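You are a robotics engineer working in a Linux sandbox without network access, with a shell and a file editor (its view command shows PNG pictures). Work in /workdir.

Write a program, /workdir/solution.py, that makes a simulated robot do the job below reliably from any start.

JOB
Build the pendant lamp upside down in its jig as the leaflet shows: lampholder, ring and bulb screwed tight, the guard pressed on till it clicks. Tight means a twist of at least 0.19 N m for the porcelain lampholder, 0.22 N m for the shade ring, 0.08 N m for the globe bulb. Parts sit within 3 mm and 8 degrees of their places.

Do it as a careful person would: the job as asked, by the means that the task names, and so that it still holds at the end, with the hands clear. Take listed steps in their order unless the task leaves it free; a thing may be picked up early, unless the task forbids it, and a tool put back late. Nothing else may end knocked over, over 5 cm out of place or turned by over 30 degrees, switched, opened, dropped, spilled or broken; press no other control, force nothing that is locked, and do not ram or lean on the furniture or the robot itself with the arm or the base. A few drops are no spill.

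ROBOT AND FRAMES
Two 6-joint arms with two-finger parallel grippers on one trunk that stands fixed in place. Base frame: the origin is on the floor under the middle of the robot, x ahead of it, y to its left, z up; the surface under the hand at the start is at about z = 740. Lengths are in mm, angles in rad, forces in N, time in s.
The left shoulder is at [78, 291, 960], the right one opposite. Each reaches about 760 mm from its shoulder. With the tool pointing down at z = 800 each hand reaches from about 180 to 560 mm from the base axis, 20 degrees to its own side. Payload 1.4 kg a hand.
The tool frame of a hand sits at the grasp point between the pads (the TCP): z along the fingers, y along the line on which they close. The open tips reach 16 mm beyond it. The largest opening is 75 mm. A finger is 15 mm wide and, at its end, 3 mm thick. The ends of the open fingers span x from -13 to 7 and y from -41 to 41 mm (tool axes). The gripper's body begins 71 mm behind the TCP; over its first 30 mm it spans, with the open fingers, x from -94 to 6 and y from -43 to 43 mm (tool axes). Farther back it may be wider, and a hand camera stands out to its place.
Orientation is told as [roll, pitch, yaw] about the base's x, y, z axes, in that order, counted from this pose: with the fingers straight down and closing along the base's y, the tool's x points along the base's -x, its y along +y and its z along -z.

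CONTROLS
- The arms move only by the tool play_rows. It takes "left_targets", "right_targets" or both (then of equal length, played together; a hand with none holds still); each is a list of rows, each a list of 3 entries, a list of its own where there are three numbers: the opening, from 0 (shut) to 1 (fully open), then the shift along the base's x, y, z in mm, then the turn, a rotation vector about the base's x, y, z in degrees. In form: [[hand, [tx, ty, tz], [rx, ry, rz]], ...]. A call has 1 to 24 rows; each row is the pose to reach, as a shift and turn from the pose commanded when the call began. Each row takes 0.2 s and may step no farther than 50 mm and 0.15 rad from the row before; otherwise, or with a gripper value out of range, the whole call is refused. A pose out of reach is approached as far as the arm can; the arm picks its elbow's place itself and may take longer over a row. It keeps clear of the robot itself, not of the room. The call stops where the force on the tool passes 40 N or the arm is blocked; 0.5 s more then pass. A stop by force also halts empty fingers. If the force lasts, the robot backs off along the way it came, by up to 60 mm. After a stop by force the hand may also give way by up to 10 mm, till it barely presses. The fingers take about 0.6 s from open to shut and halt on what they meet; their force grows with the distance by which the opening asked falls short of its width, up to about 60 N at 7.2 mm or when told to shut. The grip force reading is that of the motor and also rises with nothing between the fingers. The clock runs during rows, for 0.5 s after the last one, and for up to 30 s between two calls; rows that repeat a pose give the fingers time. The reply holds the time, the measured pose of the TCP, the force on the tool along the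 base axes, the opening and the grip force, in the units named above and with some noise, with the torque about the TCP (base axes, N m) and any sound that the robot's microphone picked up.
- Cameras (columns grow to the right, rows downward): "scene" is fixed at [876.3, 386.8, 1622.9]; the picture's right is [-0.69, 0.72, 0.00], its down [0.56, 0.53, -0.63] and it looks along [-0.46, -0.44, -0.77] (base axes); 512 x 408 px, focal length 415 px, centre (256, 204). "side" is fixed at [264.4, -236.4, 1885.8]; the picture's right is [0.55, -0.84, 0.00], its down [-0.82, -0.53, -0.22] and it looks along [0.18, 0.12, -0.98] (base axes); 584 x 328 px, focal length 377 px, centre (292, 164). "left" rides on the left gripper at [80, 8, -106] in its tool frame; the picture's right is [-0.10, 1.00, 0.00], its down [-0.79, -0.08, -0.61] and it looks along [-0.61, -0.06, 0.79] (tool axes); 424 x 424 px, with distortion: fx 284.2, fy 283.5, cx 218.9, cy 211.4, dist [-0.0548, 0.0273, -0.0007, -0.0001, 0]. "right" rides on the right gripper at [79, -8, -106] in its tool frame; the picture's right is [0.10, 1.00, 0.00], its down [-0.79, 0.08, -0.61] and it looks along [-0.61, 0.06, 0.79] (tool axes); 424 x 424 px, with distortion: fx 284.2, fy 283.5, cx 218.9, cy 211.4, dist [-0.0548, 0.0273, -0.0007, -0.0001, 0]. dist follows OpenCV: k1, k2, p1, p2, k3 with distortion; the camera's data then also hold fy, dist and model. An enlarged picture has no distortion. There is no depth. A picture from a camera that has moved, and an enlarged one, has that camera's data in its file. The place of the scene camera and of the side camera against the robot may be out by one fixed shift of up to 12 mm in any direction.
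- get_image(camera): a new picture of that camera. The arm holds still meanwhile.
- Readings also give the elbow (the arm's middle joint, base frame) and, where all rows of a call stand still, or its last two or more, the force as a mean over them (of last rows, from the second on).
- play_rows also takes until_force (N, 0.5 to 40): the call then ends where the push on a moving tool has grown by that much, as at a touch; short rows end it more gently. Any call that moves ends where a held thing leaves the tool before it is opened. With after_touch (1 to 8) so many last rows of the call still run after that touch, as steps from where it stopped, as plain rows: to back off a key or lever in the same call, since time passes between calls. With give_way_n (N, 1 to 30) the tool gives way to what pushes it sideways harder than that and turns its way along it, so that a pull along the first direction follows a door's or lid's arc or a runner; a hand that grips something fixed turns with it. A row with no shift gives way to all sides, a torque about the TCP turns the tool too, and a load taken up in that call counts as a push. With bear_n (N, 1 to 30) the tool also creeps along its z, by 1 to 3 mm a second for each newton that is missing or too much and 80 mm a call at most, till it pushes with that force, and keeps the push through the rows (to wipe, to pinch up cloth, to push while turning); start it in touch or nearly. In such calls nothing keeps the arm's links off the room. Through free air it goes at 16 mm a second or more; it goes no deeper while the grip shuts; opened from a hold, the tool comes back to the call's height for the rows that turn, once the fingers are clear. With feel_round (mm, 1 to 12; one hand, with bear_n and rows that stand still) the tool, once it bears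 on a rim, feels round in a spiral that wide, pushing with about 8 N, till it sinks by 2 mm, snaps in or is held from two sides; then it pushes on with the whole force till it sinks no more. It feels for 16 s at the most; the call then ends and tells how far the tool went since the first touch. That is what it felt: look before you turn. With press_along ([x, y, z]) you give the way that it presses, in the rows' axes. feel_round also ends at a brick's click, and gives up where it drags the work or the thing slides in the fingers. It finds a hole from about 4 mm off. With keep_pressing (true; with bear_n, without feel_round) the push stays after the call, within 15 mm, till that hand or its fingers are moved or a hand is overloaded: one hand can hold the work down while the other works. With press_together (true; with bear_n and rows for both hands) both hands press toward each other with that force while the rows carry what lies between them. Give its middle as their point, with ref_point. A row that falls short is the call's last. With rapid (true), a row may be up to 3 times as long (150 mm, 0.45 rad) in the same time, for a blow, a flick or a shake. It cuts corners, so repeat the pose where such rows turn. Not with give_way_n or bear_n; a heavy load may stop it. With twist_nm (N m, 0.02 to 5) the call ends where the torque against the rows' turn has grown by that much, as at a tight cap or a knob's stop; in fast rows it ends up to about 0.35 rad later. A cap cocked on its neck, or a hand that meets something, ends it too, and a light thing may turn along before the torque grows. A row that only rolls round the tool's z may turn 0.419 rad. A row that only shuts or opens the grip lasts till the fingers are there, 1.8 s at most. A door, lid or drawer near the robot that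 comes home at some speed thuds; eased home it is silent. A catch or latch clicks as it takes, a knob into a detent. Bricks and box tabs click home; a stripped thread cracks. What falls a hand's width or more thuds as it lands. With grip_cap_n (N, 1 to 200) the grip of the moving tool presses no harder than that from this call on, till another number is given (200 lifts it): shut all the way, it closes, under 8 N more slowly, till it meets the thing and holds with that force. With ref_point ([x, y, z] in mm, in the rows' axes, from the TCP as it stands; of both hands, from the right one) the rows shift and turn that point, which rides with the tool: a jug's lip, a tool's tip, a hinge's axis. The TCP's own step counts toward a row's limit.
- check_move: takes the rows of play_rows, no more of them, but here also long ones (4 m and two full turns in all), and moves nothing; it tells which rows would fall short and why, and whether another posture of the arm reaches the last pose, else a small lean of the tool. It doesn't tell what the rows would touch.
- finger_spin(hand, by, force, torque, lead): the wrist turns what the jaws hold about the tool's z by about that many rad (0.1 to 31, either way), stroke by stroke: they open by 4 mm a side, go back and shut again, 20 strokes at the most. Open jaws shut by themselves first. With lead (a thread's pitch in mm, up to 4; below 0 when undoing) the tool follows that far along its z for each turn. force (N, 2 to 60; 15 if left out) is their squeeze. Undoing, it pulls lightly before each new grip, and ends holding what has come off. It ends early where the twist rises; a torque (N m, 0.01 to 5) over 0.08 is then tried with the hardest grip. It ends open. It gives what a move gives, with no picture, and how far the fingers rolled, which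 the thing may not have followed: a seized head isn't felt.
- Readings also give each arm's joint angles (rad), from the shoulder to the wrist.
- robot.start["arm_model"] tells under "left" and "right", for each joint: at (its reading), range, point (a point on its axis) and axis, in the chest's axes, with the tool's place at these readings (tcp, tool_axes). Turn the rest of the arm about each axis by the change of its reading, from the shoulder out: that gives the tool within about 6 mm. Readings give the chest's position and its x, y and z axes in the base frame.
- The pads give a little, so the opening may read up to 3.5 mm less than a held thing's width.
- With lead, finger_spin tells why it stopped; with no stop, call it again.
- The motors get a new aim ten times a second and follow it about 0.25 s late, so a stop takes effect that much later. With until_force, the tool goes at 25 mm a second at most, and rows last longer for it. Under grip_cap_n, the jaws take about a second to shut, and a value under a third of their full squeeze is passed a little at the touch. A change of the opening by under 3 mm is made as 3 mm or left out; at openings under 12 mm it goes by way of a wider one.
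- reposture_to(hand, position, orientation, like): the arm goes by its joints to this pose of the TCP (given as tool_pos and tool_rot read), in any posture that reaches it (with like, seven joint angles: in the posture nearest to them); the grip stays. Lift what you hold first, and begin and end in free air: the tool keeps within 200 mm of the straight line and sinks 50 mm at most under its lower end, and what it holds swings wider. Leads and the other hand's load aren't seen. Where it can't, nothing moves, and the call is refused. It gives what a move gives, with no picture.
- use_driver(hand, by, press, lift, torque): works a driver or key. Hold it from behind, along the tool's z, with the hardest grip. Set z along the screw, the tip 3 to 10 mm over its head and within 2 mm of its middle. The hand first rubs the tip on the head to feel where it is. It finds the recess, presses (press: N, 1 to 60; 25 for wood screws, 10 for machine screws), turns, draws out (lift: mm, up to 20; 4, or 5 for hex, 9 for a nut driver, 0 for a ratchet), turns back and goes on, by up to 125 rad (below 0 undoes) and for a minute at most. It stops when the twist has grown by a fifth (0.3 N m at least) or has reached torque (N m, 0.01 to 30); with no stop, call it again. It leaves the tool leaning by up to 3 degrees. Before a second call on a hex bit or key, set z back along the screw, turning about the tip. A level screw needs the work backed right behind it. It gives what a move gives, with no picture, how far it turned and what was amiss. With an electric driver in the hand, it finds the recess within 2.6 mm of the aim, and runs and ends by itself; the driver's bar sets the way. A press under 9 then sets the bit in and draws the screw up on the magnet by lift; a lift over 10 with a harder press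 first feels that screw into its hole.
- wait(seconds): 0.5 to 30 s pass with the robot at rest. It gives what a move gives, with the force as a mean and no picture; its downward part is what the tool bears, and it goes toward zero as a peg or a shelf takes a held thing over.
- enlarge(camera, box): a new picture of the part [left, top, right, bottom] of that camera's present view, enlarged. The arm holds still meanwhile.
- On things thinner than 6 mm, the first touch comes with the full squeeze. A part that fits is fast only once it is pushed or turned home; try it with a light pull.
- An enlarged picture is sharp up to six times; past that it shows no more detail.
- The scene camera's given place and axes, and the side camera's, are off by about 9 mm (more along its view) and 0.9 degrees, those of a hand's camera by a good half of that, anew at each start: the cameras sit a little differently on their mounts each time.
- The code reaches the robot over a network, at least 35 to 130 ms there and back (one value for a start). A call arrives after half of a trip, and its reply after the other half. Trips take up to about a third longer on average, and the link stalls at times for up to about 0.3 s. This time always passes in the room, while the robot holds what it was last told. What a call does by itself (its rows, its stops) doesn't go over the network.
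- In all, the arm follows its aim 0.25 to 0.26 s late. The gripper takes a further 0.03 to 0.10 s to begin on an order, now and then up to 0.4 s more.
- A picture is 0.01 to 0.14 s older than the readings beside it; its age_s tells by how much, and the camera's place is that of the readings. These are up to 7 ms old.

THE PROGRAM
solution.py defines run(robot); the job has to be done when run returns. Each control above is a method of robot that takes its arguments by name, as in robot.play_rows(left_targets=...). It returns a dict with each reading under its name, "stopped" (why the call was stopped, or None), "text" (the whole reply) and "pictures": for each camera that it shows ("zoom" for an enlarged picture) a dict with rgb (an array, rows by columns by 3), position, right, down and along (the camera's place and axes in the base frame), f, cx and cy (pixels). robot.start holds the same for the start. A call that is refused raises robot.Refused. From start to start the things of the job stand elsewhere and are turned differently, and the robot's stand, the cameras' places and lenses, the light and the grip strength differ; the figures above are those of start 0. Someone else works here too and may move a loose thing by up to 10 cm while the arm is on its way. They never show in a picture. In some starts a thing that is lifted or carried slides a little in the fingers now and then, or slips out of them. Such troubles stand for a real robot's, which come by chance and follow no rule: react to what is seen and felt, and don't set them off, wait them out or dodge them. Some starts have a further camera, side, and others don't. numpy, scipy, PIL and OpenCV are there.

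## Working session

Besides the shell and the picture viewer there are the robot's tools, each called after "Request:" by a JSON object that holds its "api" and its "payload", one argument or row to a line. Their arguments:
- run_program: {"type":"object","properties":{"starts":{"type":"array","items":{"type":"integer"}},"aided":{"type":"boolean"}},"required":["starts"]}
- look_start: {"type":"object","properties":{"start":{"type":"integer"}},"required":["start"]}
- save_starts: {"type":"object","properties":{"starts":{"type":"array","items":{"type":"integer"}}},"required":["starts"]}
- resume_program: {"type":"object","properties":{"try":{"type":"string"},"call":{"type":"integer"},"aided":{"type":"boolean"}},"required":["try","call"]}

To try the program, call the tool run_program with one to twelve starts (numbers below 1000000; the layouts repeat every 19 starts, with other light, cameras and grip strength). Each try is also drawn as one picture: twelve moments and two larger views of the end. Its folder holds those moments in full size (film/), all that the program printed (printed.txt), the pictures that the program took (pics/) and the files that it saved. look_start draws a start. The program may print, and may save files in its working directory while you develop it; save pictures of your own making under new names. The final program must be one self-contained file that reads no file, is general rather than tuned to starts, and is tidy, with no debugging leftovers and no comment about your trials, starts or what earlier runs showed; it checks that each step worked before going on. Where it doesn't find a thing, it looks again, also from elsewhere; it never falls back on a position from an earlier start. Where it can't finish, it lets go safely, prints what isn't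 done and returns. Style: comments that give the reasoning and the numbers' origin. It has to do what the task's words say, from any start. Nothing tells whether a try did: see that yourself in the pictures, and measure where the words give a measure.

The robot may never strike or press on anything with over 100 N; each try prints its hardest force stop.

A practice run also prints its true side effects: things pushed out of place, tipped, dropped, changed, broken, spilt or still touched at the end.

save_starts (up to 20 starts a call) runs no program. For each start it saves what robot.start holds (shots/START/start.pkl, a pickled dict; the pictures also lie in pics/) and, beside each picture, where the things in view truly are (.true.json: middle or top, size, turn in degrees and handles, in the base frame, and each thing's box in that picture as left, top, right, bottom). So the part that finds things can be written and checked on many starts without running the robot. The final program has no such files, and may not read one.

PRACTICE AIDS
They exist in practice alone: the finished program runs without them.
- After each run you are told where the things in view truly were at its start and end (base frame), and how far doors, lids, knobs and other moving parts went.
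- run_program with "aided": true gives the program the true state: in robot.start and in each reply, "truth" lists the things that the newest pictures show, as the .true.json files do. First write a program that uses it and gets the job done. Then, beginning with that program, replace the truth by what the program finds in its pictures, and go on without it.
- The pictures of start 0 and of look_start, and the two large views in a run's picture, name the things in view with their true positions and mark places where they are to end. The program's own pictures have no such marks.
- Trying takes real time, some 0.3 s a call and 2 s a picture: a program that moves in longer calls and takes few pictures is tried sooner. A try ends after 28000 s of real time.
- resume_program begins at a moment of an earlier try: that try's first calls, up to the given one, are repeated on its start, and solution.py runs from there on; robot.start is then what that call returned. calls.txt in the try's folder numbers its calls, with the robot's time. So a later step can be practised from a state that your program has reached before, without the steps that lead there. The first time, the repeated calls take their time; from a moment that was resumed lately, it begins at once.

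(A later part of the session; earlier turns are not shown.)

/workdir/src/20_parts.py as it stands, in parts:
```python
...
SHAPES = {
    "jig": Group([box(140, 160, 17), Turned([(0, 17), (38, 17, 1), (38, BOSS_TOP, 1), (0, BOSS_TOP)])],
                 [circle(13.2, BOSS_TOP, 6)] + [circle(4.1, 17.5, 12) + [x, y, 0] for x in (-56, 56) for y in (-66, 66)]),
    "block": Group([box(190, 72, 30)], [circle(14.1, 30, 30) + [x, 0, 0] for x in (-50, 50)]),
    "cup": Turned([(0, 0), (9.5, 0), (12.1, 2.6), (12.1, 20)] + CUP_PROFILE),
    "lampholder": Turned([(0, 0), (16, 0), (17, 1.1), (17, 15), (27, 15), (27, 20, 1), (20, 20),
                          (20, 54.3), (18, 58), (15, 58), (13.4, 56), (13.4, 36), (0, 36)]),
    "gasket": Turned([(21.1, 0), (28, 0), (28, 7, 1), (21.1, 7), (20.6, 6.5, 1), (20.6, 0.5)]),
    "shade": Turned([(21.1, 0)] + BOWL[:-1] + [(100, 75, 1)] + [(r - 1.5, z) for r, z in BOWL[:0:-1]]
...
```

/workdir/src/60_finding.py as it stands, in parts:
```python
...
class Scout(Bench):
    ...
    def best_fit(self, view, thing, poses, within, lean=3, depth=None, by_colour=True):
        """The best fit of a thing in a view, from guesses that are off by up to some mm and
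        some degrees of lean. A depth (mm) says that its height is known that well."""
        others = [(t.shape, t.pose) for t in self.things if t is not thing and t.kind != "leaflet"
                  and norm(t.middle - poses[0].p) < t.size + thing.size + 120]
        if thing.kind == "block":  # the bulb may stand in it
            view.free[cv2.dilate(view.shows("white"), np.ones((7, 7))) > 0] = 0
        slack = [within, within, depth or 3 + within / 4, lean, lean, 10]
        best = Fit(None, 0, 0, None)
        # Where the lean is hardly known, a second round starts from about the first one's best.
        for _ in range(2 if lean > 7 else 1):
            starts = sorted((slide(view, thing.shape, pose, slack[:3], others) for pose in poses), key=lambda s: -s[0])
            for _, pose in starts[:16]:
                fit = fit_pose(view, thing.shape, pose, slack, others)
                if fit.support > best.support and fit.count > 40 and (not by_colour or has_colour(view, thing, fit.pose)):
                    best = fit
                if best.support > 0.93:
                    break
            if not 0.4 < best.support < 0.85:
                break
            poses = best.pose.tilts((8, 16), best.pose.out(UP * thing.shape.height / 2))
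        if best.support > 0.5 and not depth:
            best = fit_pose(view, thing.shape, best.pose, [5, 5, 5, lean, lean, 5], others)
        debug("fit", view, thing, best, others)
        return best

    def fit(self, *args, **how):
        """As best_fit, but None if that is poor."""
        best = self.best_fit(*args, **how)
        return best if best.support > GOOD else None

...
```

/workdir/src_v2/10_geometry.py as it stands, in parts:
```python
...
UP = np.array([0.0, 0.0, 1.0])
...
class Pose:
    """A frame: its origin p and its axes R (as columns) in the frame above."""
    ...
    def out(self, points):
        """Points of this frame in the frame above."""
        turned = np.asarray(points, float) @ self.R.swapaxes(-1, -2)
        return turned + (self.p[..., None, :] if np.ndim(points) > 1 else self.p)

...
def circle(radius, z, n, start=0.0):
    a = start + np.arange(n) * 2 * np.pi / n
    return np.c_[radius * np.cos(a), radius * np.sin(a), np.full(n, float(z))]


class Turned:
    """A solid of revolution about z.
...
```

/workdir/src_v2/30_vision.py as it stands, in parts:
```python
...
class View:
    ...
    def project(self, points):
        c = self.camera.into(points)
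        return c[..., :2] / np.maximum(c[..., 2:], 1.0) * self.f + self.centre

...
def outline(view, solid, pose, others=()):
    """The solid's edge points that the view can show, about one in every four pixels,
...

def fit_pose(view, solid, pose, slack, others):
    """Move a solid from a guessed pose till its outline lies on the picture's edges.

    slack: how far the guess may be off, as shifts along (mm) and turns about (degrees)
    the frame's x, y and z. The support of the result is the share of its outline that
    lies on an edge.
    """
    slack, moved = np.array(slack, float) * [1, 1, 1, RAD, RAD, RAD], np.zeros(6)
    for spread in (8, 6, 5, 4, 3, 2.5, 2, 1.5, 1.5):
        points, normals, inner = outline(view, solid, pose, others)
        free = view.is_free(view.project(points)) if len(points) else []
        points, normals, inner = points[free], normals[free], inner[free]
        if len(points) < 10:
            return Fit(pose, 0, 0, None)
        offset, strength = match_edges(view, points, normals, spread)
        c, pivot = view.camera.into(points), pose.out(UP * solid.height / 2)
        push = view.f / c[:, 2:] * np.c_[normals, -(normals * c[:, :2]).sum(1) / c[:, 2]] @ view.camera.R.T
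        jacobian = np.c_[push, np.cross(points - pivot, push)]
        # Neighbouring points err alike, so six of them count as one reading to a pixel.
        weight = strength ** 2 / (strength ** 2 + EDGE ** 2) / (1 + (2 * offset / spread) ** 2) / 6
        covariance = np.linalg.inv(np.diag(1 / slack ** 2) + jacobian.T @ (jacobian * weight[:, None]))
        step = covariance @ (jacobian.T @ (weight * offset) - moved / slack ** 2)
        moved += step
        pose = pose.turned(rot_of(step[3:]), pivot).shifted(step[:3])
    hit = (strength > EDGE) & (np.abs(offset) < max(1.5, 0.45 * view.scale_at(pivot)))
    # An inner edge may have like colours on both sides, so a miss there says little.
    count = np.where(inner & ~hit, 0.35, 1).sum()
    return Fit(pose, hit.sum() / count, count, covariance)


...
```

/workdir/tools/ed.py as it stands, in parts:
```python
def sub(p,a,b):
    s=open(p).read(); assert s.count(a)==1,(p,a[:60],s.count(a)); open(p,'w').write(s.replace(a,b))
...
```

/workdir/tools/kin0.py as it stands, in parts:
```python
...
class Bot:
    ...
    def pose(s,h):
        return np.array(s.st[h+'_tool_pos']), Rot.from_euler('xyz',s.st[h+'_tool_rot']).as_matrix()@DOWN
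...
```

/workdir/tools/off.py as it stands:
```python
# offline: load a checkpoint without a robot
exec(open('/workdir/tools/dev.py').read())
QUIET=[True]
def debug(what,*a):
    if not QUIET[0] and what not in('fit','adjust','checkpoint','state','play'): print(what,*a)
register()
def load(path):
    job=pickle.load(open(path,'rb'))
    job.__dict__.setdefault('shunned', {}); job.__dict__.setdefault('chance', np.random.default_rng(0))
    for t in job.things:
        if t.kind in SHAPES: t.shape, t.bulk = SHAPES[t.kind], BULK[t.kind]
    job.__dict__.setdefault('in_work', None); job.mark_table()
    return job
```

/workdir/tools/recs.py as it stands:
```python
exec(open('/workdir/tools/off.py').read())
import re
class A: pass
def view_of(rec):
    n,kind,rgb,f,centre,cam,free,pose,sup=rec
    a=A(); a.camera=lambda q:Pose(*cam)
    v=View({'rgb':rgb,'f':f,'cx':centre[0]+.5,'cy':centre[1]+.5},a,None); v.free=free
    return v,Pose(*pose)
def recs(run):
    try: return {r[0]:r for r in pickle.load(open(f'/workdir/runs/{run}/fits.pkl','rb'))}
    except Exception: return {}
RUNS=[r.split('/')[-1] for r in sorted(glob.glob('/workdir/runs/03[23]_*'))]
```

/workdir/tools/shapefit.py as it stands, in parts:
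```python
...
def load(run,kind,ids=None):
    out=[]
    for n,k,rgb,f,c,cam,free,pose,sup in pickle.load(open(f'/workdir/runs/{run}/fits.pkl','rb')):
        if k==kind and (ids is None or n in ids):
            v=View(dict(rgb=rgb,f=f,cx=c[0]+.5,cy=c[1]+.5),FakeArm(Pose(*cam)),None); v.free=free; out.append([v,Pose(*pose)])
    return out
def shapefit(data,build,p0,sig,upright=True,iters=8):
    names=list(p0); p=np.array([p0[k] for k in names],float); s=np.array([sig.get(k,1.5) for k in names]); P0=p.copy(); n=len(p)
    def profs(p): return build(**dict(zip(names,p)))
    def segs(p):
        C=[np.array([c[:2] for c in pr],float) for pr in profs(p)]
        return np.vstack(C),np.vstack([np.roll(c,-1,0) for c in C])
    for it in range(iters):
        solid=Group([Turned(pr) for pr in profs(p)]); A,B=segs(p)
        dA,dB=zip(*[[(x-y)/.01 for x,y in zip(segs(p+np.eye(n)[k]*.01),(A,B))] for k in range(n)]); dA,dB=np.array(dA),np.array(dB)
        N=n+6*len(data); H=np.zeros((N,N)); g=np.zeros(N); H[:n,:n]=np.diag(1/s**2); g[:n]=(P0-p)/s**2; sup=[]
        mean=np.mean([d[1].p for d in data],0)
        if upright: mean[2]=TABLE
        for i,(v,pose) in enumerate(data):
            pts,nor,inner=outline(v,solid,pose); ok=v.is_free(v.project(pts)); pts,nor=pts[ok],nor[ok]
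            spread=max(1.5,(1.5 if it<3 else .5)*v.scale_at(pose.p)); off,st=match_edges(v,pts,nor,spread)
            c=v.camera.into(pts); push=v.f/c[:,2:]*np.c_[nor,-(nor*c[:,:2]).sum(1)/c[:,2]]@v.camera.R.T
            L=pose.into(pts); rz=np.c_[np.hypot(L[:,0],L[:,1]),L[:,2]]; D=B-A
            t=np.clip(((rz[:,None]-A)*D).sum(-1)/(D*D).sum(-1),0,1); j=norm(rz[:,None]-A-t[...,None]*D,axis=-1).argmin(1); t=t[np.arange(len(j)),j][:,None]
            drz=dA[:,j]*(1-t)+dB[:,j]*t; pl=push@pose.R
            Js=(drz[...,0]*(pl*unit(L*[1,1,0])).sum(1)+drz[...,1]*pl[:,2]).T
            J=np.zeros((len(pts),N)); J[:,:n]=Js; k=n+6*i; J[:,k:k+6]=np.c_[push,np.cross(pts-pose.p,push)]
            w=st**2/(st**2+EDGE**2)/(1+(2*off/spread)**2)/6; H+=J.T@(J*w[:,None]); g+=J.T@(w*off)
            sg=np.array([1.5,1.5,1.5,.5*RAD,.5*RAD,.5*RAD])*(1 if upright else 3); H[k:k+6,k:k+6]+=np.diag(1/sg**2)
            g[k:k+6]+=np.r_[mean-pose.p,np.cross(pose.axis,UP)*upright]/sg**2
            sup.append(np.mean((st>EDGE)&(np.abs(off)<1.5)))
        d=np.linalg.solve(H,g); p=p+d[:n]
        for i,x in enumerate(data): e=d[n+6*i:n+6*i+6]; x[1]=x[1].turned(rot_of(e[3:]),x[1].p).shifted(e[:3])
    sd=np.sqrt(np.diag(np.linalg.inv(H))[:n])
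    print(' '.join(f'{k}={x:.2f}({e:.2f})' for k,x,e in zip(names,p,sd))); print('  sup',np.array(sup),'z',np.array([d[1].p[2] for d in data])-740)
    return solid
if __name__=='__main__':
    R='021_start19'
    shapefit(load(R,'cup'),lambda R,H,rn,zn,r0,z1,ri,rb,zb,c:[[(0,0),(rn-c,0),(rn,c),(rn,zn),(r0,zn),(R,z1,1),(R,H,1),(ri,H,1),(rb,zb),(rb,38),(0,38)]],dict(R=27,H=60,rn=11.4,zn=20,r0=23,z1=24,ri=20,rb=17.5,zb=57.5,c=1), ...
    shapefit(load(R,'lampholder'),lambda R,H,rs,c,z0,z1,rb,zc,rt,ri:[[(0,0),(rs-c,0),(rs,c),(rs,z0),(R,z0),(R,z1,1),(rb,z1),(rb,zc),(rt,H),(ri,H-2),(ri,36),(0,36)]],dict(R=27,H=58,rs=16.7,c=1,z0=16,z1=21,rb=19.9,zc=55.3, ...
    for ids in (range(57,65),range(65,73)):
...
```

View /tmp/a.png

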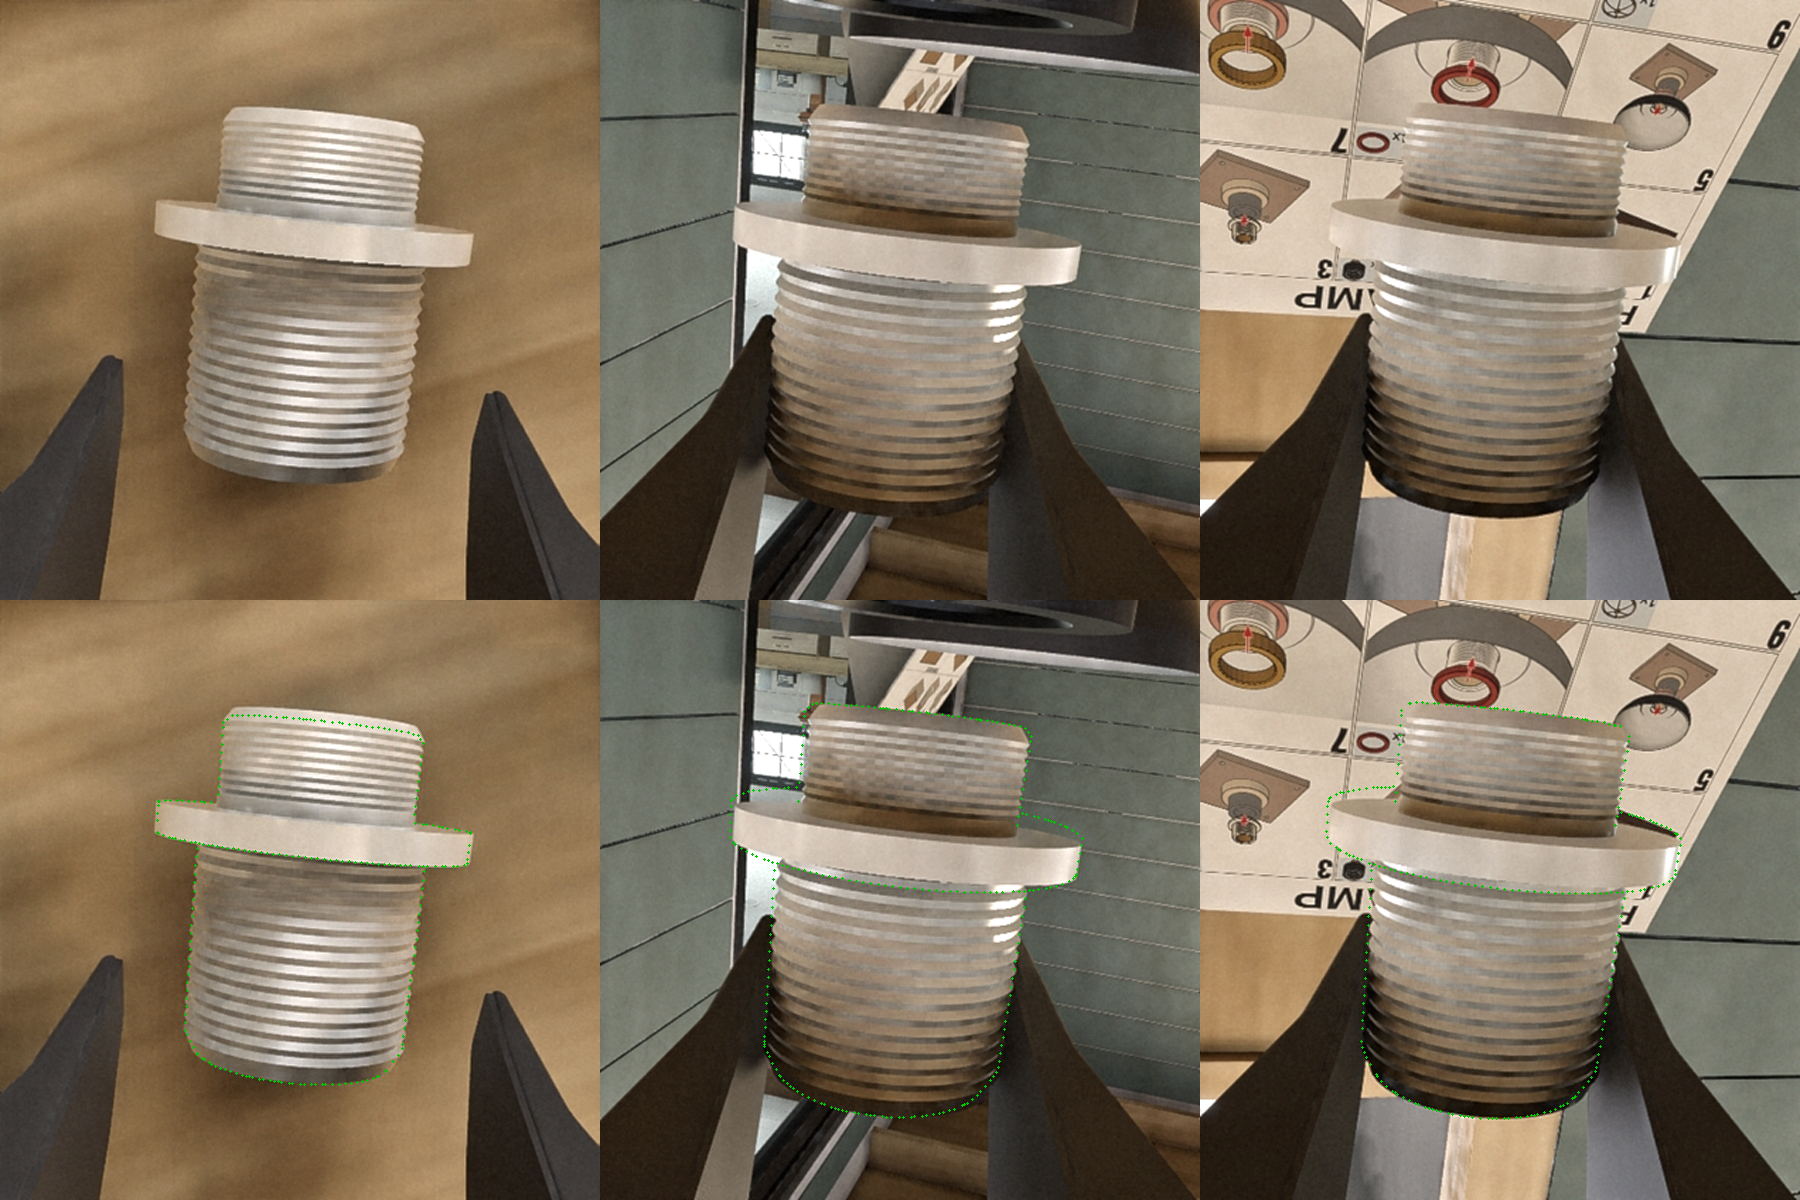

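```bash
cd /workdir; cat > /tmp/v.py <<'E'
__name__='x'
exec(open('/workdir/tools/shapefit.py').read())
def debug(*a): pass
build=lambda R,H,rs,c,cz,z0,z1,rb,zc,rt,ri,rj:[[(0,0),(rs-c,0),(rs,cz),(rs,z0),(R,z0),(R,z1,1),(rb,z1),(rb,zc),(rt,H),(rj,H),(ri,H-2),(ri,36),(0,36)]]
p0=dict(R=27,H=58,rs=17,c=1.7,cz=2,z0=16,z1=21,rb=20,zc=54.8,rt=18,ri=13.4,rj=15)
side=load('041_start62','lampholder',[69,70,72,76,79,80,83,86,89,90,91,92,95,96,98])
S=Turned(build(**p0)[0])
for d in side:
    best=max((fit_pose(d[0],S,d[1]*Pose([0,0,dz]),[3,3,3,4,4,5],[]) for dz in (-2,-1,0,1,2)),key=lambda f:f.support); d[1]=best.pose; print(round(best.support,2),end=' ')
print()
import inspect
src=open('/workdir/tools/shapefit.py').read().split("if __name__")[0].split("def shapefit")[1]
src='def shapefit'+src.replace("g[k:k+6]+=np.r_[mean-pose.p,np.cross(pose.axis,UP)*upright]/sg**2","pass")
exec(src)
shapefit(side,build,p0,dict(R=.05,H=.5,ri=.01,rj=.01),False)
top=load('021_start19','lampholder'); print(len(top))
shapefit(top,build,p0,dict(R=.05,H=.5),False)
shapefit(top+side,build,p0,dict(R=.05,H=.5),False)
E
python3 /tmp/v.py
```

```text
0.93 0.94 0.97 0.67 0.86 0.73 0.72 0.78 0.95 0.95 0.92 0.95 0.96 0.96 0.94 
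R=27.00(0.05) H=58.13(0.15) rs=16.87(0.06) c=1.48(0.18) cz=1.91(0.20) z0=16.07(0.07) z1=21.13(0.07) rb=19.75(0.06) zc=55.09(0.48) rt=18.49(0.14) ri=13.40(0.01) rj=15.00(0.01)
  sup [1.   0.99 0.99 0.61 0.8  0.67 0.68 0.75 0.96 0.97 0.98 1.   0.97 0.97 1.  ] z [ 30.82  30.87  63.72  96.7  108.44 120.38  97.42 106.39  67.98  30.02  29.75  29.89  68.84  68.84  30.57]
8
R=27.01(0.05) H=57.72(0.36) rs=17.05(0.11) c=3.61(0.80) cz=1.78(0.38) z0=15.58(0.36) z1=20.64(0.36) rb=19.97(0.05) zc=54.40(0.42) rt=18.48(0.11) ri=13.19(0.09) rj=14.93(0.17)
  sup [0.93 0.97 0.97 0.96 0.97 0.96 0.94 0.98] z [ 2.21  1.73  0.88 -0.14 -0.44 -1.42 -0.    0.09]
R=26.99(0.05) H=58.21(0.13) rs=16.88(0.05) c=2.05(0.17) cz=2.00(0.11) z0=16.12(0.06) z1=21.17(0.06) rb=19.90(0.05) zc=55.04(0.24) rt=18.48(0.09) ri=13.15(0.08) rj=14.83(0.16)
  sup [0.93 0.96 0.97 0.96 0.91 0.88 0.94 0.99 0.95 0.96 0.97 0.61 0.79 0.66 0.66 0.75 0.94 0.97 0.95 0.96 0.96 0.96 0.96] z [  1.91   1.3    0.44  -0.61  -0.93  -1.9   -0.44  -0.39  30.64  30.77  63.7   96.67 108.34 120.36  97.39 106.29  67.92  30.11  29.58  29.81  68.8   68.8   30.41]
```

```bash
cd /workdir; cat tools/ed.py; python3 - <<'E'
exec(open('/workdir/tools/ed.py').read())
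p='/workdir/src/20_parts.py'; s=open(p).read()
old=s[s.index('    "lampholder": Turned('):s.index('    "gasket": Turned(')]
new='''    "lampholder": Turned([(0, 0), (14.9, 0), (16.9, 2), (16.9, 16), (27, 16), (27, 21.1, 1), (19.9, 21.1),
                          (19.9, 55), (18.5, 58.1), (14.9, 58.1), (13.2, 56.1), (13.2, 36), (0, 36)]),
'''
open(p,'w').write(s.replace(old,new))
E
cat > /tmp/v.py <<'E'
exec(open('/workdir/tools/recs.py').read())
for run in sorted(glob.glob('/workdir/runs/03[469]_*'))+sorted(glob.glob('/workdir/runs/041_*')):
    R=recs(run.split('/')[-1]); out=[]
    for n,r in R.items():
        if r[1]=='lampholder' and r[-1]>0.5:
            v,pose=view_of(r); f=fit_pose(v,SHAPES['lampholder'],pose,[3,3,3,3,3,5],[])
            out.append(f'{r[-1]:.2f}>{f.support:.2f}')
    print(run[-12:],' '.join(out[:14]))
E
python3 /tmp/v.py
```

```text
def sub(p,a,b):
    s=open(p).read(); assert s.count(a)==1,(p,a[:60],s.count(a)); open(p,'w').write(s.replace(a,b))
def between(p,a,b,new):
    s=open(p).read(); assert s.count(a)==1,(p,a[:60],s.count(a)); i=s.index(a); j=s.index(b,i) if b else len(s); open(p,'w').write(s[:i]+new+s[j:])
s/034_start0 0.82>0.63 0.81>0.64
s/034_start1 0.78>0.94 0.80>0.91 0.76>0.74
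s/034_start2 0.83>0.98 0.83>0.67 0.76>0.63 0.82>0.64 0.85>0.83
s/034_start5 0.80>0.62 0.75>0.67 0.76>0.66 0.84>0.82
s/034_start6 0.83>0.95 0.71>0.83 0.80>0.83 0.76>0.86 0.82>0.37
s/034_start7 
/036_start41 0.81>0.68 0.77>0.76 0.77>0.78
/036_start42 0.81>0.66 0.77>0.63 0.80>0.61 0.84>0.35
/036_start46 0.78>0.74 0.79>0.70
/036_start47 0.82>0.91 0.82>0.64 0.82>0.62
/036_start48 0.81>0.67 0.84>0.65 0.78>0.65 0.82>0.65 0.85>0.70 0.83>0.81
/036_start49 0.85>0.92 0.83>0.93 0.82>0.44
/039_start50 0.83>0.94 0.85>0.70 0.79>0.62 0.83>0.65 0.84>0.65 0.55>0.25
/039_start51 0.82>0.81
/039_start52 0.82>0.67 0.83>0.73 0.79>0.67
/039_start53 0.74>0.91 0.79>0.91 0.76>0.90 0.78>0.90 0.83>0.79 0.75>0.28
/039_start54 0.81>0.66 0.78>0.60
/039_start55 
/039_start56 0.72>0.87 0.76>0.87 0.78>0.88 0.82>0.75 0.82>0.32
/041_start57 0.83>0.95 0.81>0.93 0.83>0.74 0.84>0.79
/041_start60 
/041_start62 0.83>0.91 0.84>0.97 0.82>0.97 0.67>0.66 0.74>0.66 0.66>0.72 0.72>0.78 0.69>0.74 0.69>0.74 0.81>0.57 0.79>0.79 0.75>0.72 0.75>0.71 0.71>0.75
/041_start64 0.59>0.21 0.53>0.43 0.53>0.53 0.50>0.43 0.53>0.51 0.51>0.49 0.52>0.49 0.50>0.50 0.58>0.48 0.51>0.49 0.52>0.44 0.55>0.57 0.50>0.48 0.56>0.45
```

```bash
cd /workdir; cat > /tmp/v.py <<'E'
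exec(open('/workdir/tools/recs.py').read())
OLD=Turned([(0, 0), (16, 0), (17, 1.1), (17, 15), (27, 15), (27, 20, 1), (20, 20),(20, 54.3), (18, 58), (15, 58), (13.4, 56), (13.4, 36), (0, 36)])
A_=[]
for run in sorted(glob.glob('/workdir/runs/03[469]_*'))+sorted(glob.glob('/workdir/runs/041_start[56]?'))[:3]:
    R=recs(run.split('/')[-1]); out=[]
    for n,r in R.items():
        if r[1]=='lampholder' and r[-1]>0.6:
            v,pose=view_of(r); f,g=(fit_pose(v,S,pose,[3,3,3,3,3,5],[]) for S in (OLD,SHAPES['lampholder']))
            out.append(f'{f.support:.2f}>{g.support:.2f}'); A_.append([f.support,g.support,*(g.pose.p-f.pose.p)])
    print(run[-12:],' '.join(out[:14]))
A_=np.array(A_); print(A_.mean(0), A_.std(0))
E
python3 /tmp/v.py
```

```text
s/034_start0 0.83>0.63 0.81>0.64
s/034_start1 0.78>0.94 0.80>0.91 0.67>0.74
s/034_start2 0.84>0.98 0.82>0.67 0.77>0.63 0.81>0.64 0.84>0.83
s/034_start5 0.80>0.62 0.75>0.67 0.77>0.66 0.80>0.82
s/034_start6 0.83>0.95 0.71>0.83 0.70>0.83 0.76>0.86 0.37>0.37
s/034_start7 
/036_start41 0.81>0.68 0.77>0.76 0.77>0.78
/036_start42 0.80>0.66 0.82>0.63 0.78>0.61 0.35>0.35
/036_start46 0.78>0.74 0.64>0.70
/036_start47 0.81>0.91 0.81>0.64 0.82>0.62
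/036_start48 0.81>0.67 0.84>0.65 0.78>0.65 0.61>0.65 0.70>0.70 0.81>0.81
/036_start49 0.85>0.92 0.82>0.93 0.42>0.44
/039_start50 0.82>0.94 0.84>0.70 0.79>0.62 0.84>0.65 0.67>0.65
/039_start51 0.68>0.81
/039_start52 0.82>0.67 0.85>0.73 0.66>0.67
/039_start53 0.73>0.91 0.73>0.91 0.76>0.90 0.76>0.90 0.70>0.79 0.31>0.28
/039_start54 0.81>0.66 0.78>0.60
/039_start55 
/039_start56 0.72>0.87 0.74>0.87 0.78>0.88 0.68>0.75 0.35>0.32
/041_start57 0.83>0.95 0.82>0.93 0.84>0.74 0.76>0.79
/041_start60 
/041_start62 0.85>0.91 0.85>0.97 0.82>0.97 0.81>0.66 0.79>0.66 0.73>0.72 0.71>0.78 0.69>0.74 0.69>0.74 0.62>0.57 0.78>0.79 0.72>0.72 0.72>0.71 0.69>0.75
[ 0.74  0.75 -0.62 -0.19  0.05] [0.11 0.16 1.14 0.74 0.9 ]
```

```bash
cd /workdir; cat > /tmp/v.py <<'E'
exec(open('/workdir/tools/recs.py').read())
OLD=Turned([(0, 0), (16, 0), (17, 1.1), (17, 15), (27, 15), (27, 20, 1), (20, 20),(20, 54.3), (18, 58), (15, 58), (13.4, 56), (13.4, 36), (0, 36)])
ims=[]
for run,i in (('034_start0',0),('034_start2',1),('039_start50',2)):
    r=[r for r in recs(run).values() if r[1]=='lampholder' and r[-1]>.6][i]
    v,pose=view_of(r); im=np.clip(v.rgb[...,::-1]*1.1,0,255).astype(np.uint8)
    k=520/len(im); big=cv2.resize(im,None,fx=k,fy=k,interpolation=cv2.INTER_CUBIC); col=[]
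    for S in (OLD,SHAPES['lampholder']):
        b2=big.copy(); f=fit_pose(v,S,pose,[3,3,3,3,3,5],[])
        for u in ((v.project(outline(v,S,f.pose)[0])+.5)*k-.5).round().astype(int):
            cv2.circle(b2,tuple(map(int,u)),1,(0,200,0),-1)
        col.append(b2); print(run,r[0],f.support,f.pose.p,f.pose.axis*57.3)
    ims.append(np.vstack(col))
cv2.imwrite('/tmp/a.png',np.hstack(ims))
E
python3 /tmp/v.py
```

```text
034_start0 41 0.8268297827462561 [ 505.35 -220.41  860.34] [ 0.3   1.11 57.29]
034_start0 41 0.6269241533725162 [ 505.22 -220.22  860.06] [ 1.37  0.76 57.28]
034_start2 51 0.8189300411522634 [685.35  27.54 777.02] [-11.9    8.57  55.39]
034_start2 51 0.6681034482758622 [685.71  27.72 776.91] [-11.82   9.33  55.29]
039_start50 41 0.7930756843800323 [ 456.97 -266.    859.3 ] [ 0.27  0.63 57.3 ]
039_start50 41 0.6166451056489867 [ 456.76 -266.47  859.08] [-0.49  2.5  57.24]
```

View /tmp/a.png

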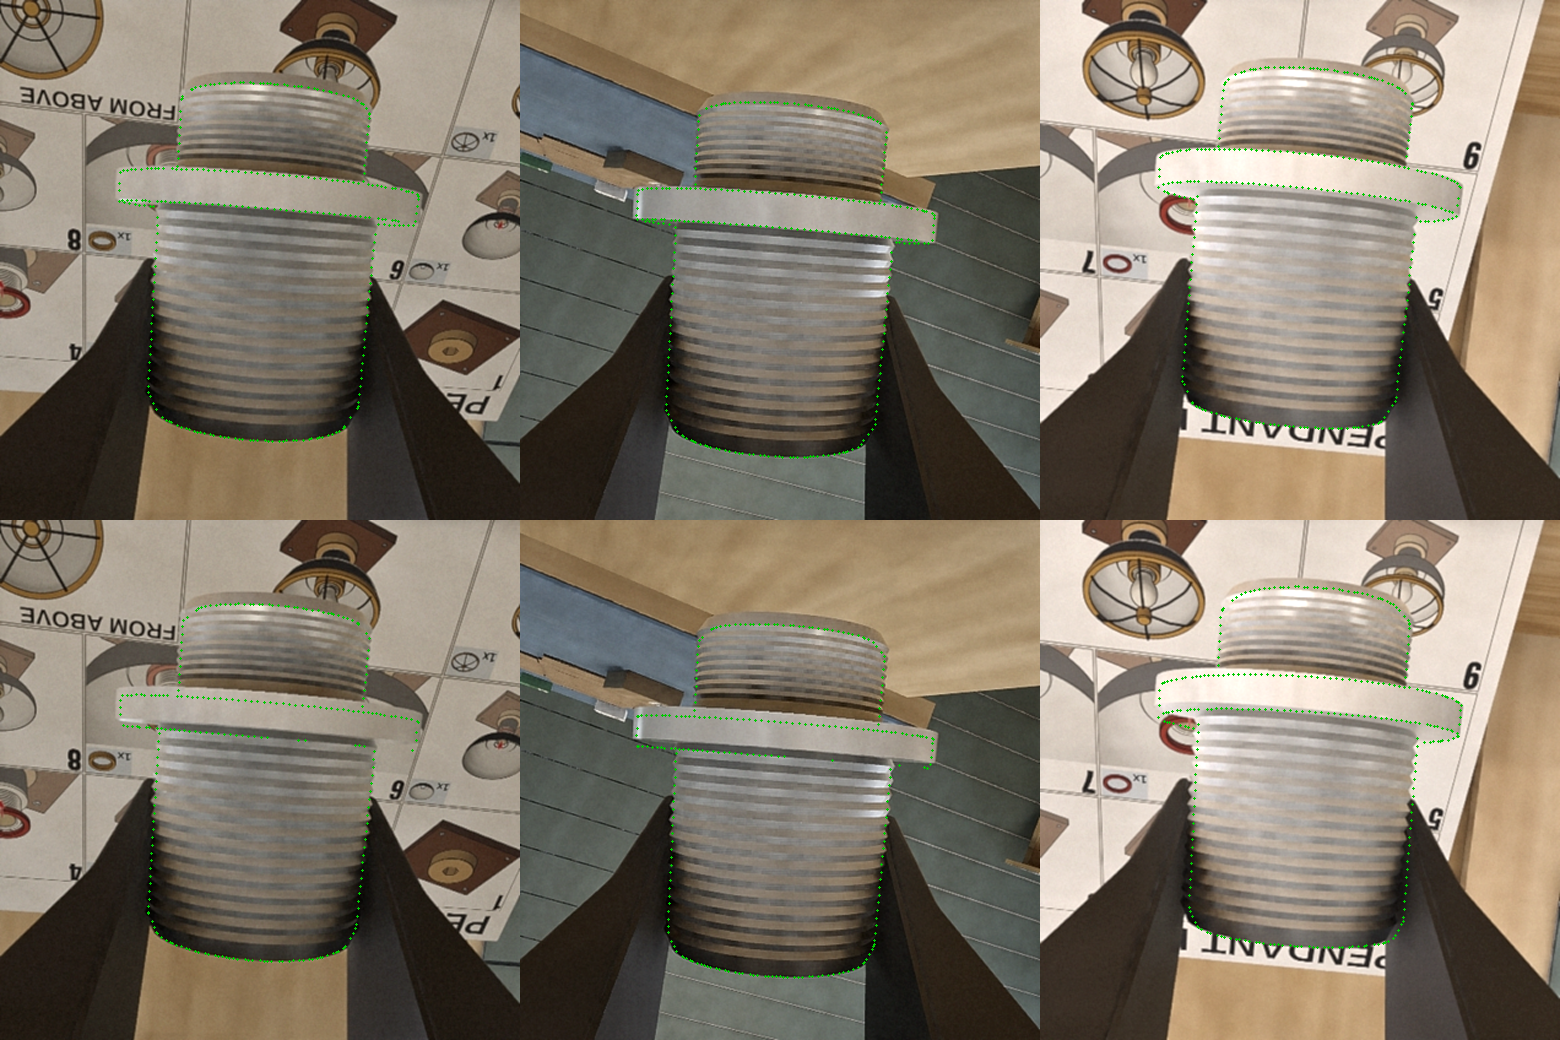

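```bash
cd /workdir; python3 - <<'E'
exec(open('/workdir/tools/ed.py').read())
p='/workdir/src/30_vision.py'
sub(p,'def fit_pose(view, solid, pose, slack, others):','def fit_pose(view, solid, pose, slack, others, spreads=(8, 6, 5, 4, 3, 2.5, 2, 1.5, 1.5)):')
sub(p,'    for spread in (8, 6, 5, 4, 3, 2.5, 2, 1.5, 1.5):','    for spread in spreads:')
sub(p,'''    the frame's x, y and z. The support of the result is the share of its outline that
    lies on an edge.
''','''    the frame's x, y and z. spreads: how far off (pixels) an edge is sought in each round.
    The support of the result is the share of its outline that lies on an edge.
''')
E
cat > /tmp/v.py <<'E'
exec(open('/workdir/tools/recs.py').read())
OLD=Turned([(0, 0), (16, 0), (17, 1.1), (17, 15), (27, 15), (27, 20, 1), (20, 20),(20, 54.3), (18, 58), (15, 58), (13.4, 56), (13.4, 36), (0, 36)])
A_=[]; S=SHAPES['lampholder']
for run in sorted(glob.glob('/workdir/runs/03[469]_*'))+sorted(glob.glob('/workdir/runs/041_start[56]?'))[:3]:
    R=recs(run.split('/')[-1]); out=[]
    for n,r in R.items():
        if r[1]=='lampholder' and r[-1]>0.6:
            v,pose=view_of(r); sl=[6,6,2,5,5,10]
            f,g=(fit_pose(v,S,pose,sl,[]) for S in (OLD,SHAPES['lampholder']))
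            h=max([g]+[fit_pose(v,S,g.pose*Pose(UP*z),sl,[],(2.5,2,2,1.5,1.5)) for z in (-2,-1,1,2)],key=lambda f:f.support)
            out.append(f'{f.support:.2f}>{h.support:.2f}'); A_.append([f.support,h.support,*(h.pose.p-f.pose.p)])
    print(run[-12:],' '.join(out[:14]))
A_=np.array(A_); print(A_.mean(0), A_.std(0))
E
python3 /tmp/v.py
```

```text
s/034_start0 0.81>0.88 0.81>0.95
s/034_start1 0.78>0.94 0.80>0.91 0.66>0.74
s/034_start2 0.84>0.98 0.82>0.97 0.77>0.94 0.82>0.92 0.84>0.84
s/034_start5 0.80>0.95 0.75>0.76 0.77>0.90 0.80>0.83
s/034_start6 0.83>0.95 0.71>0.83 0.71>0.83 0.77>0.86 0.37>0.38
s/034_start7 
/036_start41 0.81>0.82 0.77>0.78 0.77>0.78
/036_start42 0.81>0.95 0.82>0.86 0.78>0.83 0.35>0.35
/036_start46 0.78>0.75 0.64>0.70
/036_start47 0.82>0.93 0.81>0.88 0.82>0.90
/036_start48 0.81>0.97 0.84>0.86 0.78>0.87 0.61>0.68 0.70>0.70 0.81>0.81
/036_start49 0.85>0.93 0.82>0.93 0.42>0.44
/039_start50 0.82>0.94 0.85>0.98 0.79>0.90 0.84>0.91 0.67>0.65
/039_start51 0.68>0.81
/039_start52 0.82>0.97 0.85>0.97 0.66>0.69
/039_start53 0.73>0.91 0.73>0.91 0.76>0.89 0.76>0.89 0.70>0.79 0.31>0.31
/039_start54 0.81>0.96 0.77>0.84
/039_start55 
/039_start56 0.72>0.87 0.74>0.87 0.78>0.87 0.68>0.75 0.35>0.33
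/041_start57 0.83>0.95 0.82>0.92 0.84>0.97 0.76>0.80
/041_start60 
/041_start62 0.84>0.92 0.85>0.97 0.81>0.97 0.81>0.68 0.79>0.68 0.73>0.96 0.71>0.78 0.69>0.74 0.69>0.74 0.62>0.72 0.79>0.79 0.72>0.76 0.71>0.76 0.69>0.74
[ 0.74  0.82 -1.29 -0.38 -0.24] [0.11 0.15 1.62 1.05 1.05]
```

```bash
cd /workdir; python3 - <<'E'
exec(open('/workdir/tools/ed.py').read())
p='/workdir/src/60_finding.py'
sub(p,'''        debug("fit", view, thing, best, others)
''','''        if thing.kind == "lampholder" and 0.5 < best.support < 0.93:  # the outline may have caught on its threads
            fits = [fit_pose(view, thing.shape, best.pose * Pose(UP * z), slack, others, (2.5, 2, 2, 1.5, 1.5))
                    for z in (-2, -1, 1, 2)]
            best = max([best] + fits, key=lambda fit: fit.support)
        debug("fit", view, thing, best, others)
''')
E
tools/build.sh exp/full.py; cat tools/sum.sh
```

```text
#!/bin/bash
# short digest of runs: sum.sh 032
cd /workdir; for r in $(ls -d runs/$1* | sort -V); do echo "== $r: $(grep -c SEATED $r/dbg.txt) seated; hops $(grep -c '^hop' $r/dbg.txt)"; grep -h 'SETBACK\|Traceback\|Error\|^   !' $r/dbg.txt | grep -v 'torque grew.*heard: None\|stopped: None | heard: snap' | cut -c1-${2:-170} | uniq -c | head -${3:-12}; done
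```

Request:
{"api": "run_program", "payload": {
  "starts": [79,89,63,66,67,69]
}}

```text
start 79: the program ran to its end; ended at 1377 s after 565 calls; force stops 0; side effects: none; picture: runs/042_start79/film.png
truly, at the start (base frame, mm): socket cup middle [406.0, -269.0, 767.0], turned 9.0 degrees; shade gasket middle [490.0, -384.0, 744.0], turned 46.0 degrees; dome shade middle [652.0, 38.0, 777.0], turned -85.0 degrees; shade gasket middle [382.0, -182.0, 744.0], turned -74.0 degrees; porcelain lampholder middle [465.0, 210.0, 769.0], turned -125.0 degrees; shade ring middle [383.0, -561.0, 747.0], turned -110.0 degrees; globe bulb middle [541.0, -125.0, 759.0], turned 83.0 degrees; wire guard middle [564.0, -568.0, 771.0], turned -1.0 degrees; parts block middle [405.0, -20.0, 755.0], turned -90.0 degrees
truly, at the end (base frame, mm): socket cup middle [560.0, -270.0, 792.0], turned 86.0 degrees; shade gasket middle [560.0, -270.0, 831.0], turned 46.0 degrees; dome shade middle [559.0, -270.0, 873.0], turned -114.0 degrees; shade gasket middle [559.0, -270.0, 842.0], turned -93.0 degrees; porcelain lampholder middle [560.0, -270.0, 835.0], turned 147.0 degrees; shade ring middle [560.0, -270.0, 853.0], turned -114.0 degrees; globe bulb middle [560.0, -270.0, 883.0], turned 87.0 degrees; wire guard middle [559.0, -270.0, 934.0], turned 0.0 degrees; oak floor sample middle [400.0, 770.0, 748.0], turned -98.0 degrees
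Setback: the bulb isn't where it was.
The lamp is built.

start 89: the program ran to its end; ended at 1374 s after 583 calls; force stops 0; side effects: none; picture: runs/042_start89/film.png
truly, at the start (base frame, mm): socket cup middle [405.0, -219.0, 770.0], turned 153.0 degrees; shade gasket middle [242.0, -243.0, 744.0], turned 136.0 degrees; dome shade middle [695.0, -153.0, 777.0], turned -65.0 degrees; shade gasket middle [211.0, -339.0, 744.0], turned 114.0 degrees; porcelain lampholder middle [602.0, 13.0, 769.0], turned -85.0 degrees; shade ring middle [53.0, -479.0, 747.0], turned -118.0 degrees; globe bulb middle [594.0, -321.0, 759.0], turned -24.0 degrees; wire guard middle [170.0, -601.0, 771.0], turned -128.0 degrees; parts block middle [414.0, -88.0, 755.0], turned -135.0 degrees; lamp leaflet middle [603.0, -599.0, 873.0], turned -141.0 degrees
truly, at the end (base frame, mm): socket cup middle [346.0, -375.0, 792.0], turned 100.0 degrees; shade gasket middle [346.0, -375.0, 842.0], turned 71.0 degrees; dome shade middle [346.0, -376.0, 873.0], turned 8.0 degrees; shade gasket middle [347.0, -375.0, 831.0], turned 37.0 degrees; porcelain lampholder middle [346.0, -375.0, 835.0], turned -120.0 degrees; shade ring middle [346.0, -375.0, 853.0], turned 83.0 degrees; globe bulb middle [346.0, -375.0, 883.0], turned 142.0 degrees; wire guard middle [346.0, -376.0, 934.0], turned -147.0 degrees; lamp leaflet middle [603.0, -599.0, 873.0], turned -141.0 degrees
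The lamp is built.

start 63: the program ran to its end; ended at 1411 s after 615 calls; force stops 0; side effects: none; picture: runs/042_start63/film.png
truly, at the start (base frame, mm): socket cup middle [392.0, -250.0, 770.0], turned -166.0 degrees; shade gasket middle [487.0, -326.0, 744.0], turned 122.0 degrees; dome shade middle [606.0, 247.0, 777.0], turned -175.0 degrees; shade gasket middle [377.0, -365.0, 744.0], turned -93.0 degrees; porcelain lampholder middle [531.0, 53.0, 769.0], turned 131.0 degrees; shade ring middle [578.0, -340.0, 747.0], turned -108.0 degrees; globe bulb middle [471.0, -88.0, 760.0], turned 53.0 degrees; wire guard middle [629.0, -542.0, 771.0], turned 162.0 degrees; parts block middle [405.0, 80.0, 755.0], turned -90.0 degrees
truly, at the end (base frame, mm): socket cup middle [560.0, -170.0, 792.0], turned -150.0 degrees; shade gasket middle [561.0, -171.0, 831.0], turned 78.0 degrees; dome shade middle [560.0, -169.0, 873.0], turned 167.0 degrees; shade gasket middle [560.0, -170.0, 842.0], turned -142.0 degrees; porcelain lampholder middle [560.0, -170.0, 835.0], turned 71.0 degrees; shade ring middle [560.0, -170.0, 853.0], turned -112.0 degrees; globe bulb middle [560.0, -170.0, 883.0], turned 122.0 degrees; wire guard middle [560.0, -169.0, 934.0], turned 167.0 degrees
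The lamp is built.

start 66: the program ran to its end; ended at 1400 s after 577 calls; force stops 0; side effects: none; picture: runs/042_start66/film.png
truly, at the start (base frame, mm): socket cup middle [412.0, 139.0, 770.0], turned -174.0 degrees; shade gasket middle [686.0, -288.0, 744.0], turned -94.0 degrees; dome shade middle [564.0, -16.0, 777.0], turned -4.0 degrees; shade gasket middle [404.0, -478.0, 744.0], turned -120.0 degrees; porcelain lampholder middle [501.0, 237.0, 769.0], turned -49.0 degrees; shade ring middle [417.0, -637.0, 747.0], turned -109.0 degrees; globe bulb middle [409.0, -265.0, 759.0], turned 104.0 degrees; wire guard middle [633.0, -531.0, 771.0], turned 88.0 degrees; parts block middle [405.0, -20.0, 755.0], turned -90.0 degrees
truly, at the end (base frame, mm): socket cup middle [560.0, -270.0, 792.0], turned 29.0 degrees; shade gasket middle [560.0, -270.0, 831.0], turned -102.0 degrees; dome shade middle [560.0, -271.0, 873.0], turned -65.0 degrees; shade gasket middle [560.0, -270.0, 842.0], turned -126.0 degrees; porcelain lampholder middle [560.0, -270.0, 835.0], turned -130.0 degrees; shade ring middle [560.0, -270.0, 853.0], turned -112.0 degrees; globe bulb middle [560.0, -270.0, 883.0], turned 148.0 degrees; wire guard middle [560.0, -271.0, 934.0], turned 91.0 degrees
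The lamp is built.

start 67: the program ran to its end; ended at 1397 s after 586 calls; force stops 0; side effects: none; picture: runs/042_start67/film.png
truly, at the start (base frame, mm): socket cup middle [402.0, -207.0, 770.0], turned 44.0 degrees; shade gasket middle [335.0, -264.0, 744.0], turned -72.0 degrees; dome shade middle [594.0, 83.0, 777.0], turned -19.0 degrees; shade gasket middle [347.0, -403.0, 744.0], turned -127.0 degrees; porcelain lampholder middle [329.0, 190.0, 769.0], turned 6.0 degrees; shade ring middle [359.0, -625.0, 747.0], turned -92.0 degrees; globe bulb middle [624.0, -147.0, 759.0], turned 136.0 degrees; wire guard middle [552.0, -409.0, 771.0], turned -122.0 degrees; parts block middle [355.0, 30.0, 755.0], turned -90.0 degrees
truly, at the end (base frame, mm): socket cup middle [510.0, -220.0, 792.0], turned 26.0 degrees; shade gasket middle [509.0, -220.0, 831.0], turned -75.0 degrees; dome shade middle [510.0, -220.0, 873.0], turned 28.0 degrees; shade gasket middle [510.0, -220.0, 842.0], turned -131.0 degrees; porcelain lampholder middle [510.0, -220.0, 835.0], turned -147.0 degrees; shade ring middle [510.0, -220.0, 853.0], turned -98.0 degrees; globe bulb middle [510.0, -220.0, 883.0], turned 139.0 degrees; wire guard middle [510.0, -220.0, 934.0], turned -121.0 degrees; oak floor sample middle [350.0, 820.0, 748.0], turned -98.0 degrees
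The lamp is built.

start 69: the program ran to its end; ended at 1503 s after 673 calls; force stops 0; side effects: none; picture: runs/042_start69/film.png
truly, at the start (base frame, mm): socket cup middle [352.0, -325.0, 770.0], turned -137.0 degrees; shade gasket middle [568.0, -319.0, 744.0], turned 119.0 degrees; dome shade middle [611.0, 88.0, 777.0], turned -7.0 degrees; shade gasket middle [306.0, -433.0, 744.0], turned -114.0 degrees; porcelain lampholder middle [359.0, 186.0, 769.0], turned 113.0 degrees; shade ring middle [306.0, -693.0, 747.0], turned -107.0 degrees; globe bulb middle [549.0, -211.0, 759.0], turned -149.0 degrees; wire guard middle [509.0, -541.0, 771.0], turned 146.0 degrees; parts block middle [305.0, -20.0, 755.0], turned -90.0 degrees
truly, at the end (base frame, mm): socket cup middle [460.0, -270.0, 792.0], turned -154.0 degrees; shade gasket middle [459.0, -270.0, 831.0], turned 100.0 degrees; dome shade middle [459.0, -270.0, 873.0], turned 5.0 degrees; shade gasket middle [460.0, -269.0, 842.0], turned -108.0 degrees; porcelain lampholder middle [460.0, -270.0, 835.0], turned -31.0 degrees; shade ring middle [460.0, -270.0, 853.0], turned -112.0 degrees; globe bulb middle [460.0, -270.0, 883.0], turned 141.0 degrees; wire guard middle [459.0, -270.0, 934.0], turned 146.0 degrees; oak floor sample middle [300.0, 770.0, 748.0], turned -98.0 degrees
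truly, parts that move: brown mailer right inner wall turns from 90 (shut) to 0 (open) degrees: 0 at the start, 0 to 0 on the way, 0 at the end
The lamp is built.
```

```bash
cd /workdir; tools/sum.sh 042; ls runs | tail -8; grep -h "SEATED" runs/042_*/dbg.txt | awk '{$1="";print}' | sort | head -60
```

```text
== runs/042_start63: 8 seated; hops 11
== runs/042_start66: 8 seated; hops 10
== runs/042_start67: 8 seated; hops 10
== runs/042_start69: 8 seated; hops 12
== runs/042_start79: 8 seated; hops 11
      1 SETBACK the bulb isn't where it was
== runs/042_start89: 8 seated; hops 10
041_start62
041_start64
042_start63
042_start66
042_start67
042_start69
042_start79
042_start89
 bulb [ 0.9 -0.5 1.4] [-0.2 -0.9 57.3]
 bulb [ 1.3 -0.1 1.6] [-0.4 -0.9 57.3]
 bulb [ 1.4 -0. 1.9] [-1.7 -2.5 57.2]
 bulb [ 1.4 -0.9 0.8] [-0.2 -0.7 57.3]
 bulb [ 2.2 -1.2 0.4] [-0.3 -0.4 57.3]
 bulb [ 2.4 -0.3 0.9] [-0.8 -0.4 57.3]
 cup [ 1. 1. -0.] [-0.1 0.3 57.3]
 cup [-0.1 1. 0.5] [ 0. -0.1 57.3]
 cup [-0.8 0.9 -0.3] [ 0. 0.2 57.3]
 cup [0.3 1.6 0.2] [ 0. 0.2 57.3]
 cup [0.3 2.5 0.5] [-0.1 0.1 57.3]
 cup [0.7 2.4 0.7] [-0. 0.3 57.3]
 gasket [ 0.3 -0.3 1. ] [-0.7 0.1 57.3]
 gasket [ 0.8 -0.8 0.2] [-0.7 0.2 57.3]
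 gasket [ 1. -1.1 0.5] [-0.5 -0.2 57.3]
 gasket [ 1.3 -0.9 0.3] [-0.2 -0.1 57.3]
 gasket [-1. 1.3 1.8] [-0.2 0.3 57.3]
 gasket [0.2 0.1 0.8] [ 0. 0.3 57.3]
 gasket [0.3 0.8 1.1] [-0.3 0.8 57.3]
 gasket [0.9 1.8 0.6] [-0.7 0.1 57.3]
 gasket [1.2 1.3 2. ] [-1.2 -0.1 57.3]
 gasket [1.3 0.5 0.8] [-0.3 0.3 57.3]
 gasket [1.4 0.3 1.2] [ 0.2 0.4 57.3]
 gasket [1.7 0.7 0.6] [-0.6 0. 57.3]
 guard [ 0.6 1.6 -0.1] [ 0. 0.1 57.3]
 guard [ 0.7 0.7 -0.4] [-0. 0.2 57.3]
 guard [ 1.2 -0. 0.1] [ 0.2 0.2 57.3]
 guard [ 1.6 -1.5 -0.7] [ 0. 0.3 57.3]
 guard [-0.1 0.7 -0.7] [ 0.2 0.3 57.3]
 guard [-0.7 1.7 -0.6] [ 0.1 0.2 57.3]
 lampholder [ 0.1 -1.7 1.6] [ 0.2 0.3 57.3]
 lampholder [ 0.7 -1.6 0.7] [ 0. 0.2 57.3]
 lampholder [ 0.8 -2.5 0.7] [-0.1 0. 57.3]
 lampholder [ 0.9 -1.8 1.5] [ 0. 0.1 57.3]
 lampholder [ 1. -1.6 0.3] [ 0.1 0.1 57.3]
 lampholder [-0.1 -2.5 1.4] [ 0.1 0.1 57.3]
 ring [ 1.2 0.6 -0.7] [ 0.3 0.8 57.3]
 ring [ 1.5 0.2 -0.7] [ 0.3 0.2 57.3]
 ring [ 2. -0.1 -0.7] [ 0.4 0.3 57.3]
 ring [ 2.1 -1.4 -1. ] [ 1.3 1.4 57.3]
 ring [ 2.3 1.6 -0.8] [ 0.3 0. 57.3]
 ring [ 2.7 -0.1 -1.2] [-0.3 1. 57.3]
 shade [ 0.6 -0.8 -0.4] [ 0.7 -0.4 57.3]
 shade [ 1.6 -0.7 -2.2] [ 0.3 -0.3 57.3]
 shade [ 1.7 0.4 -0.6] [ 0. 0.2 57.3]
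 shade [-0.1 0.9 -0.7] [ 0. 0.2 57.3]
 shade [-1.2 0.1 1.7] [ 0.3 0.8 57.3]
 shade [0.7 2.5 0.3] [ 0.6 -0.7 57.3]
```

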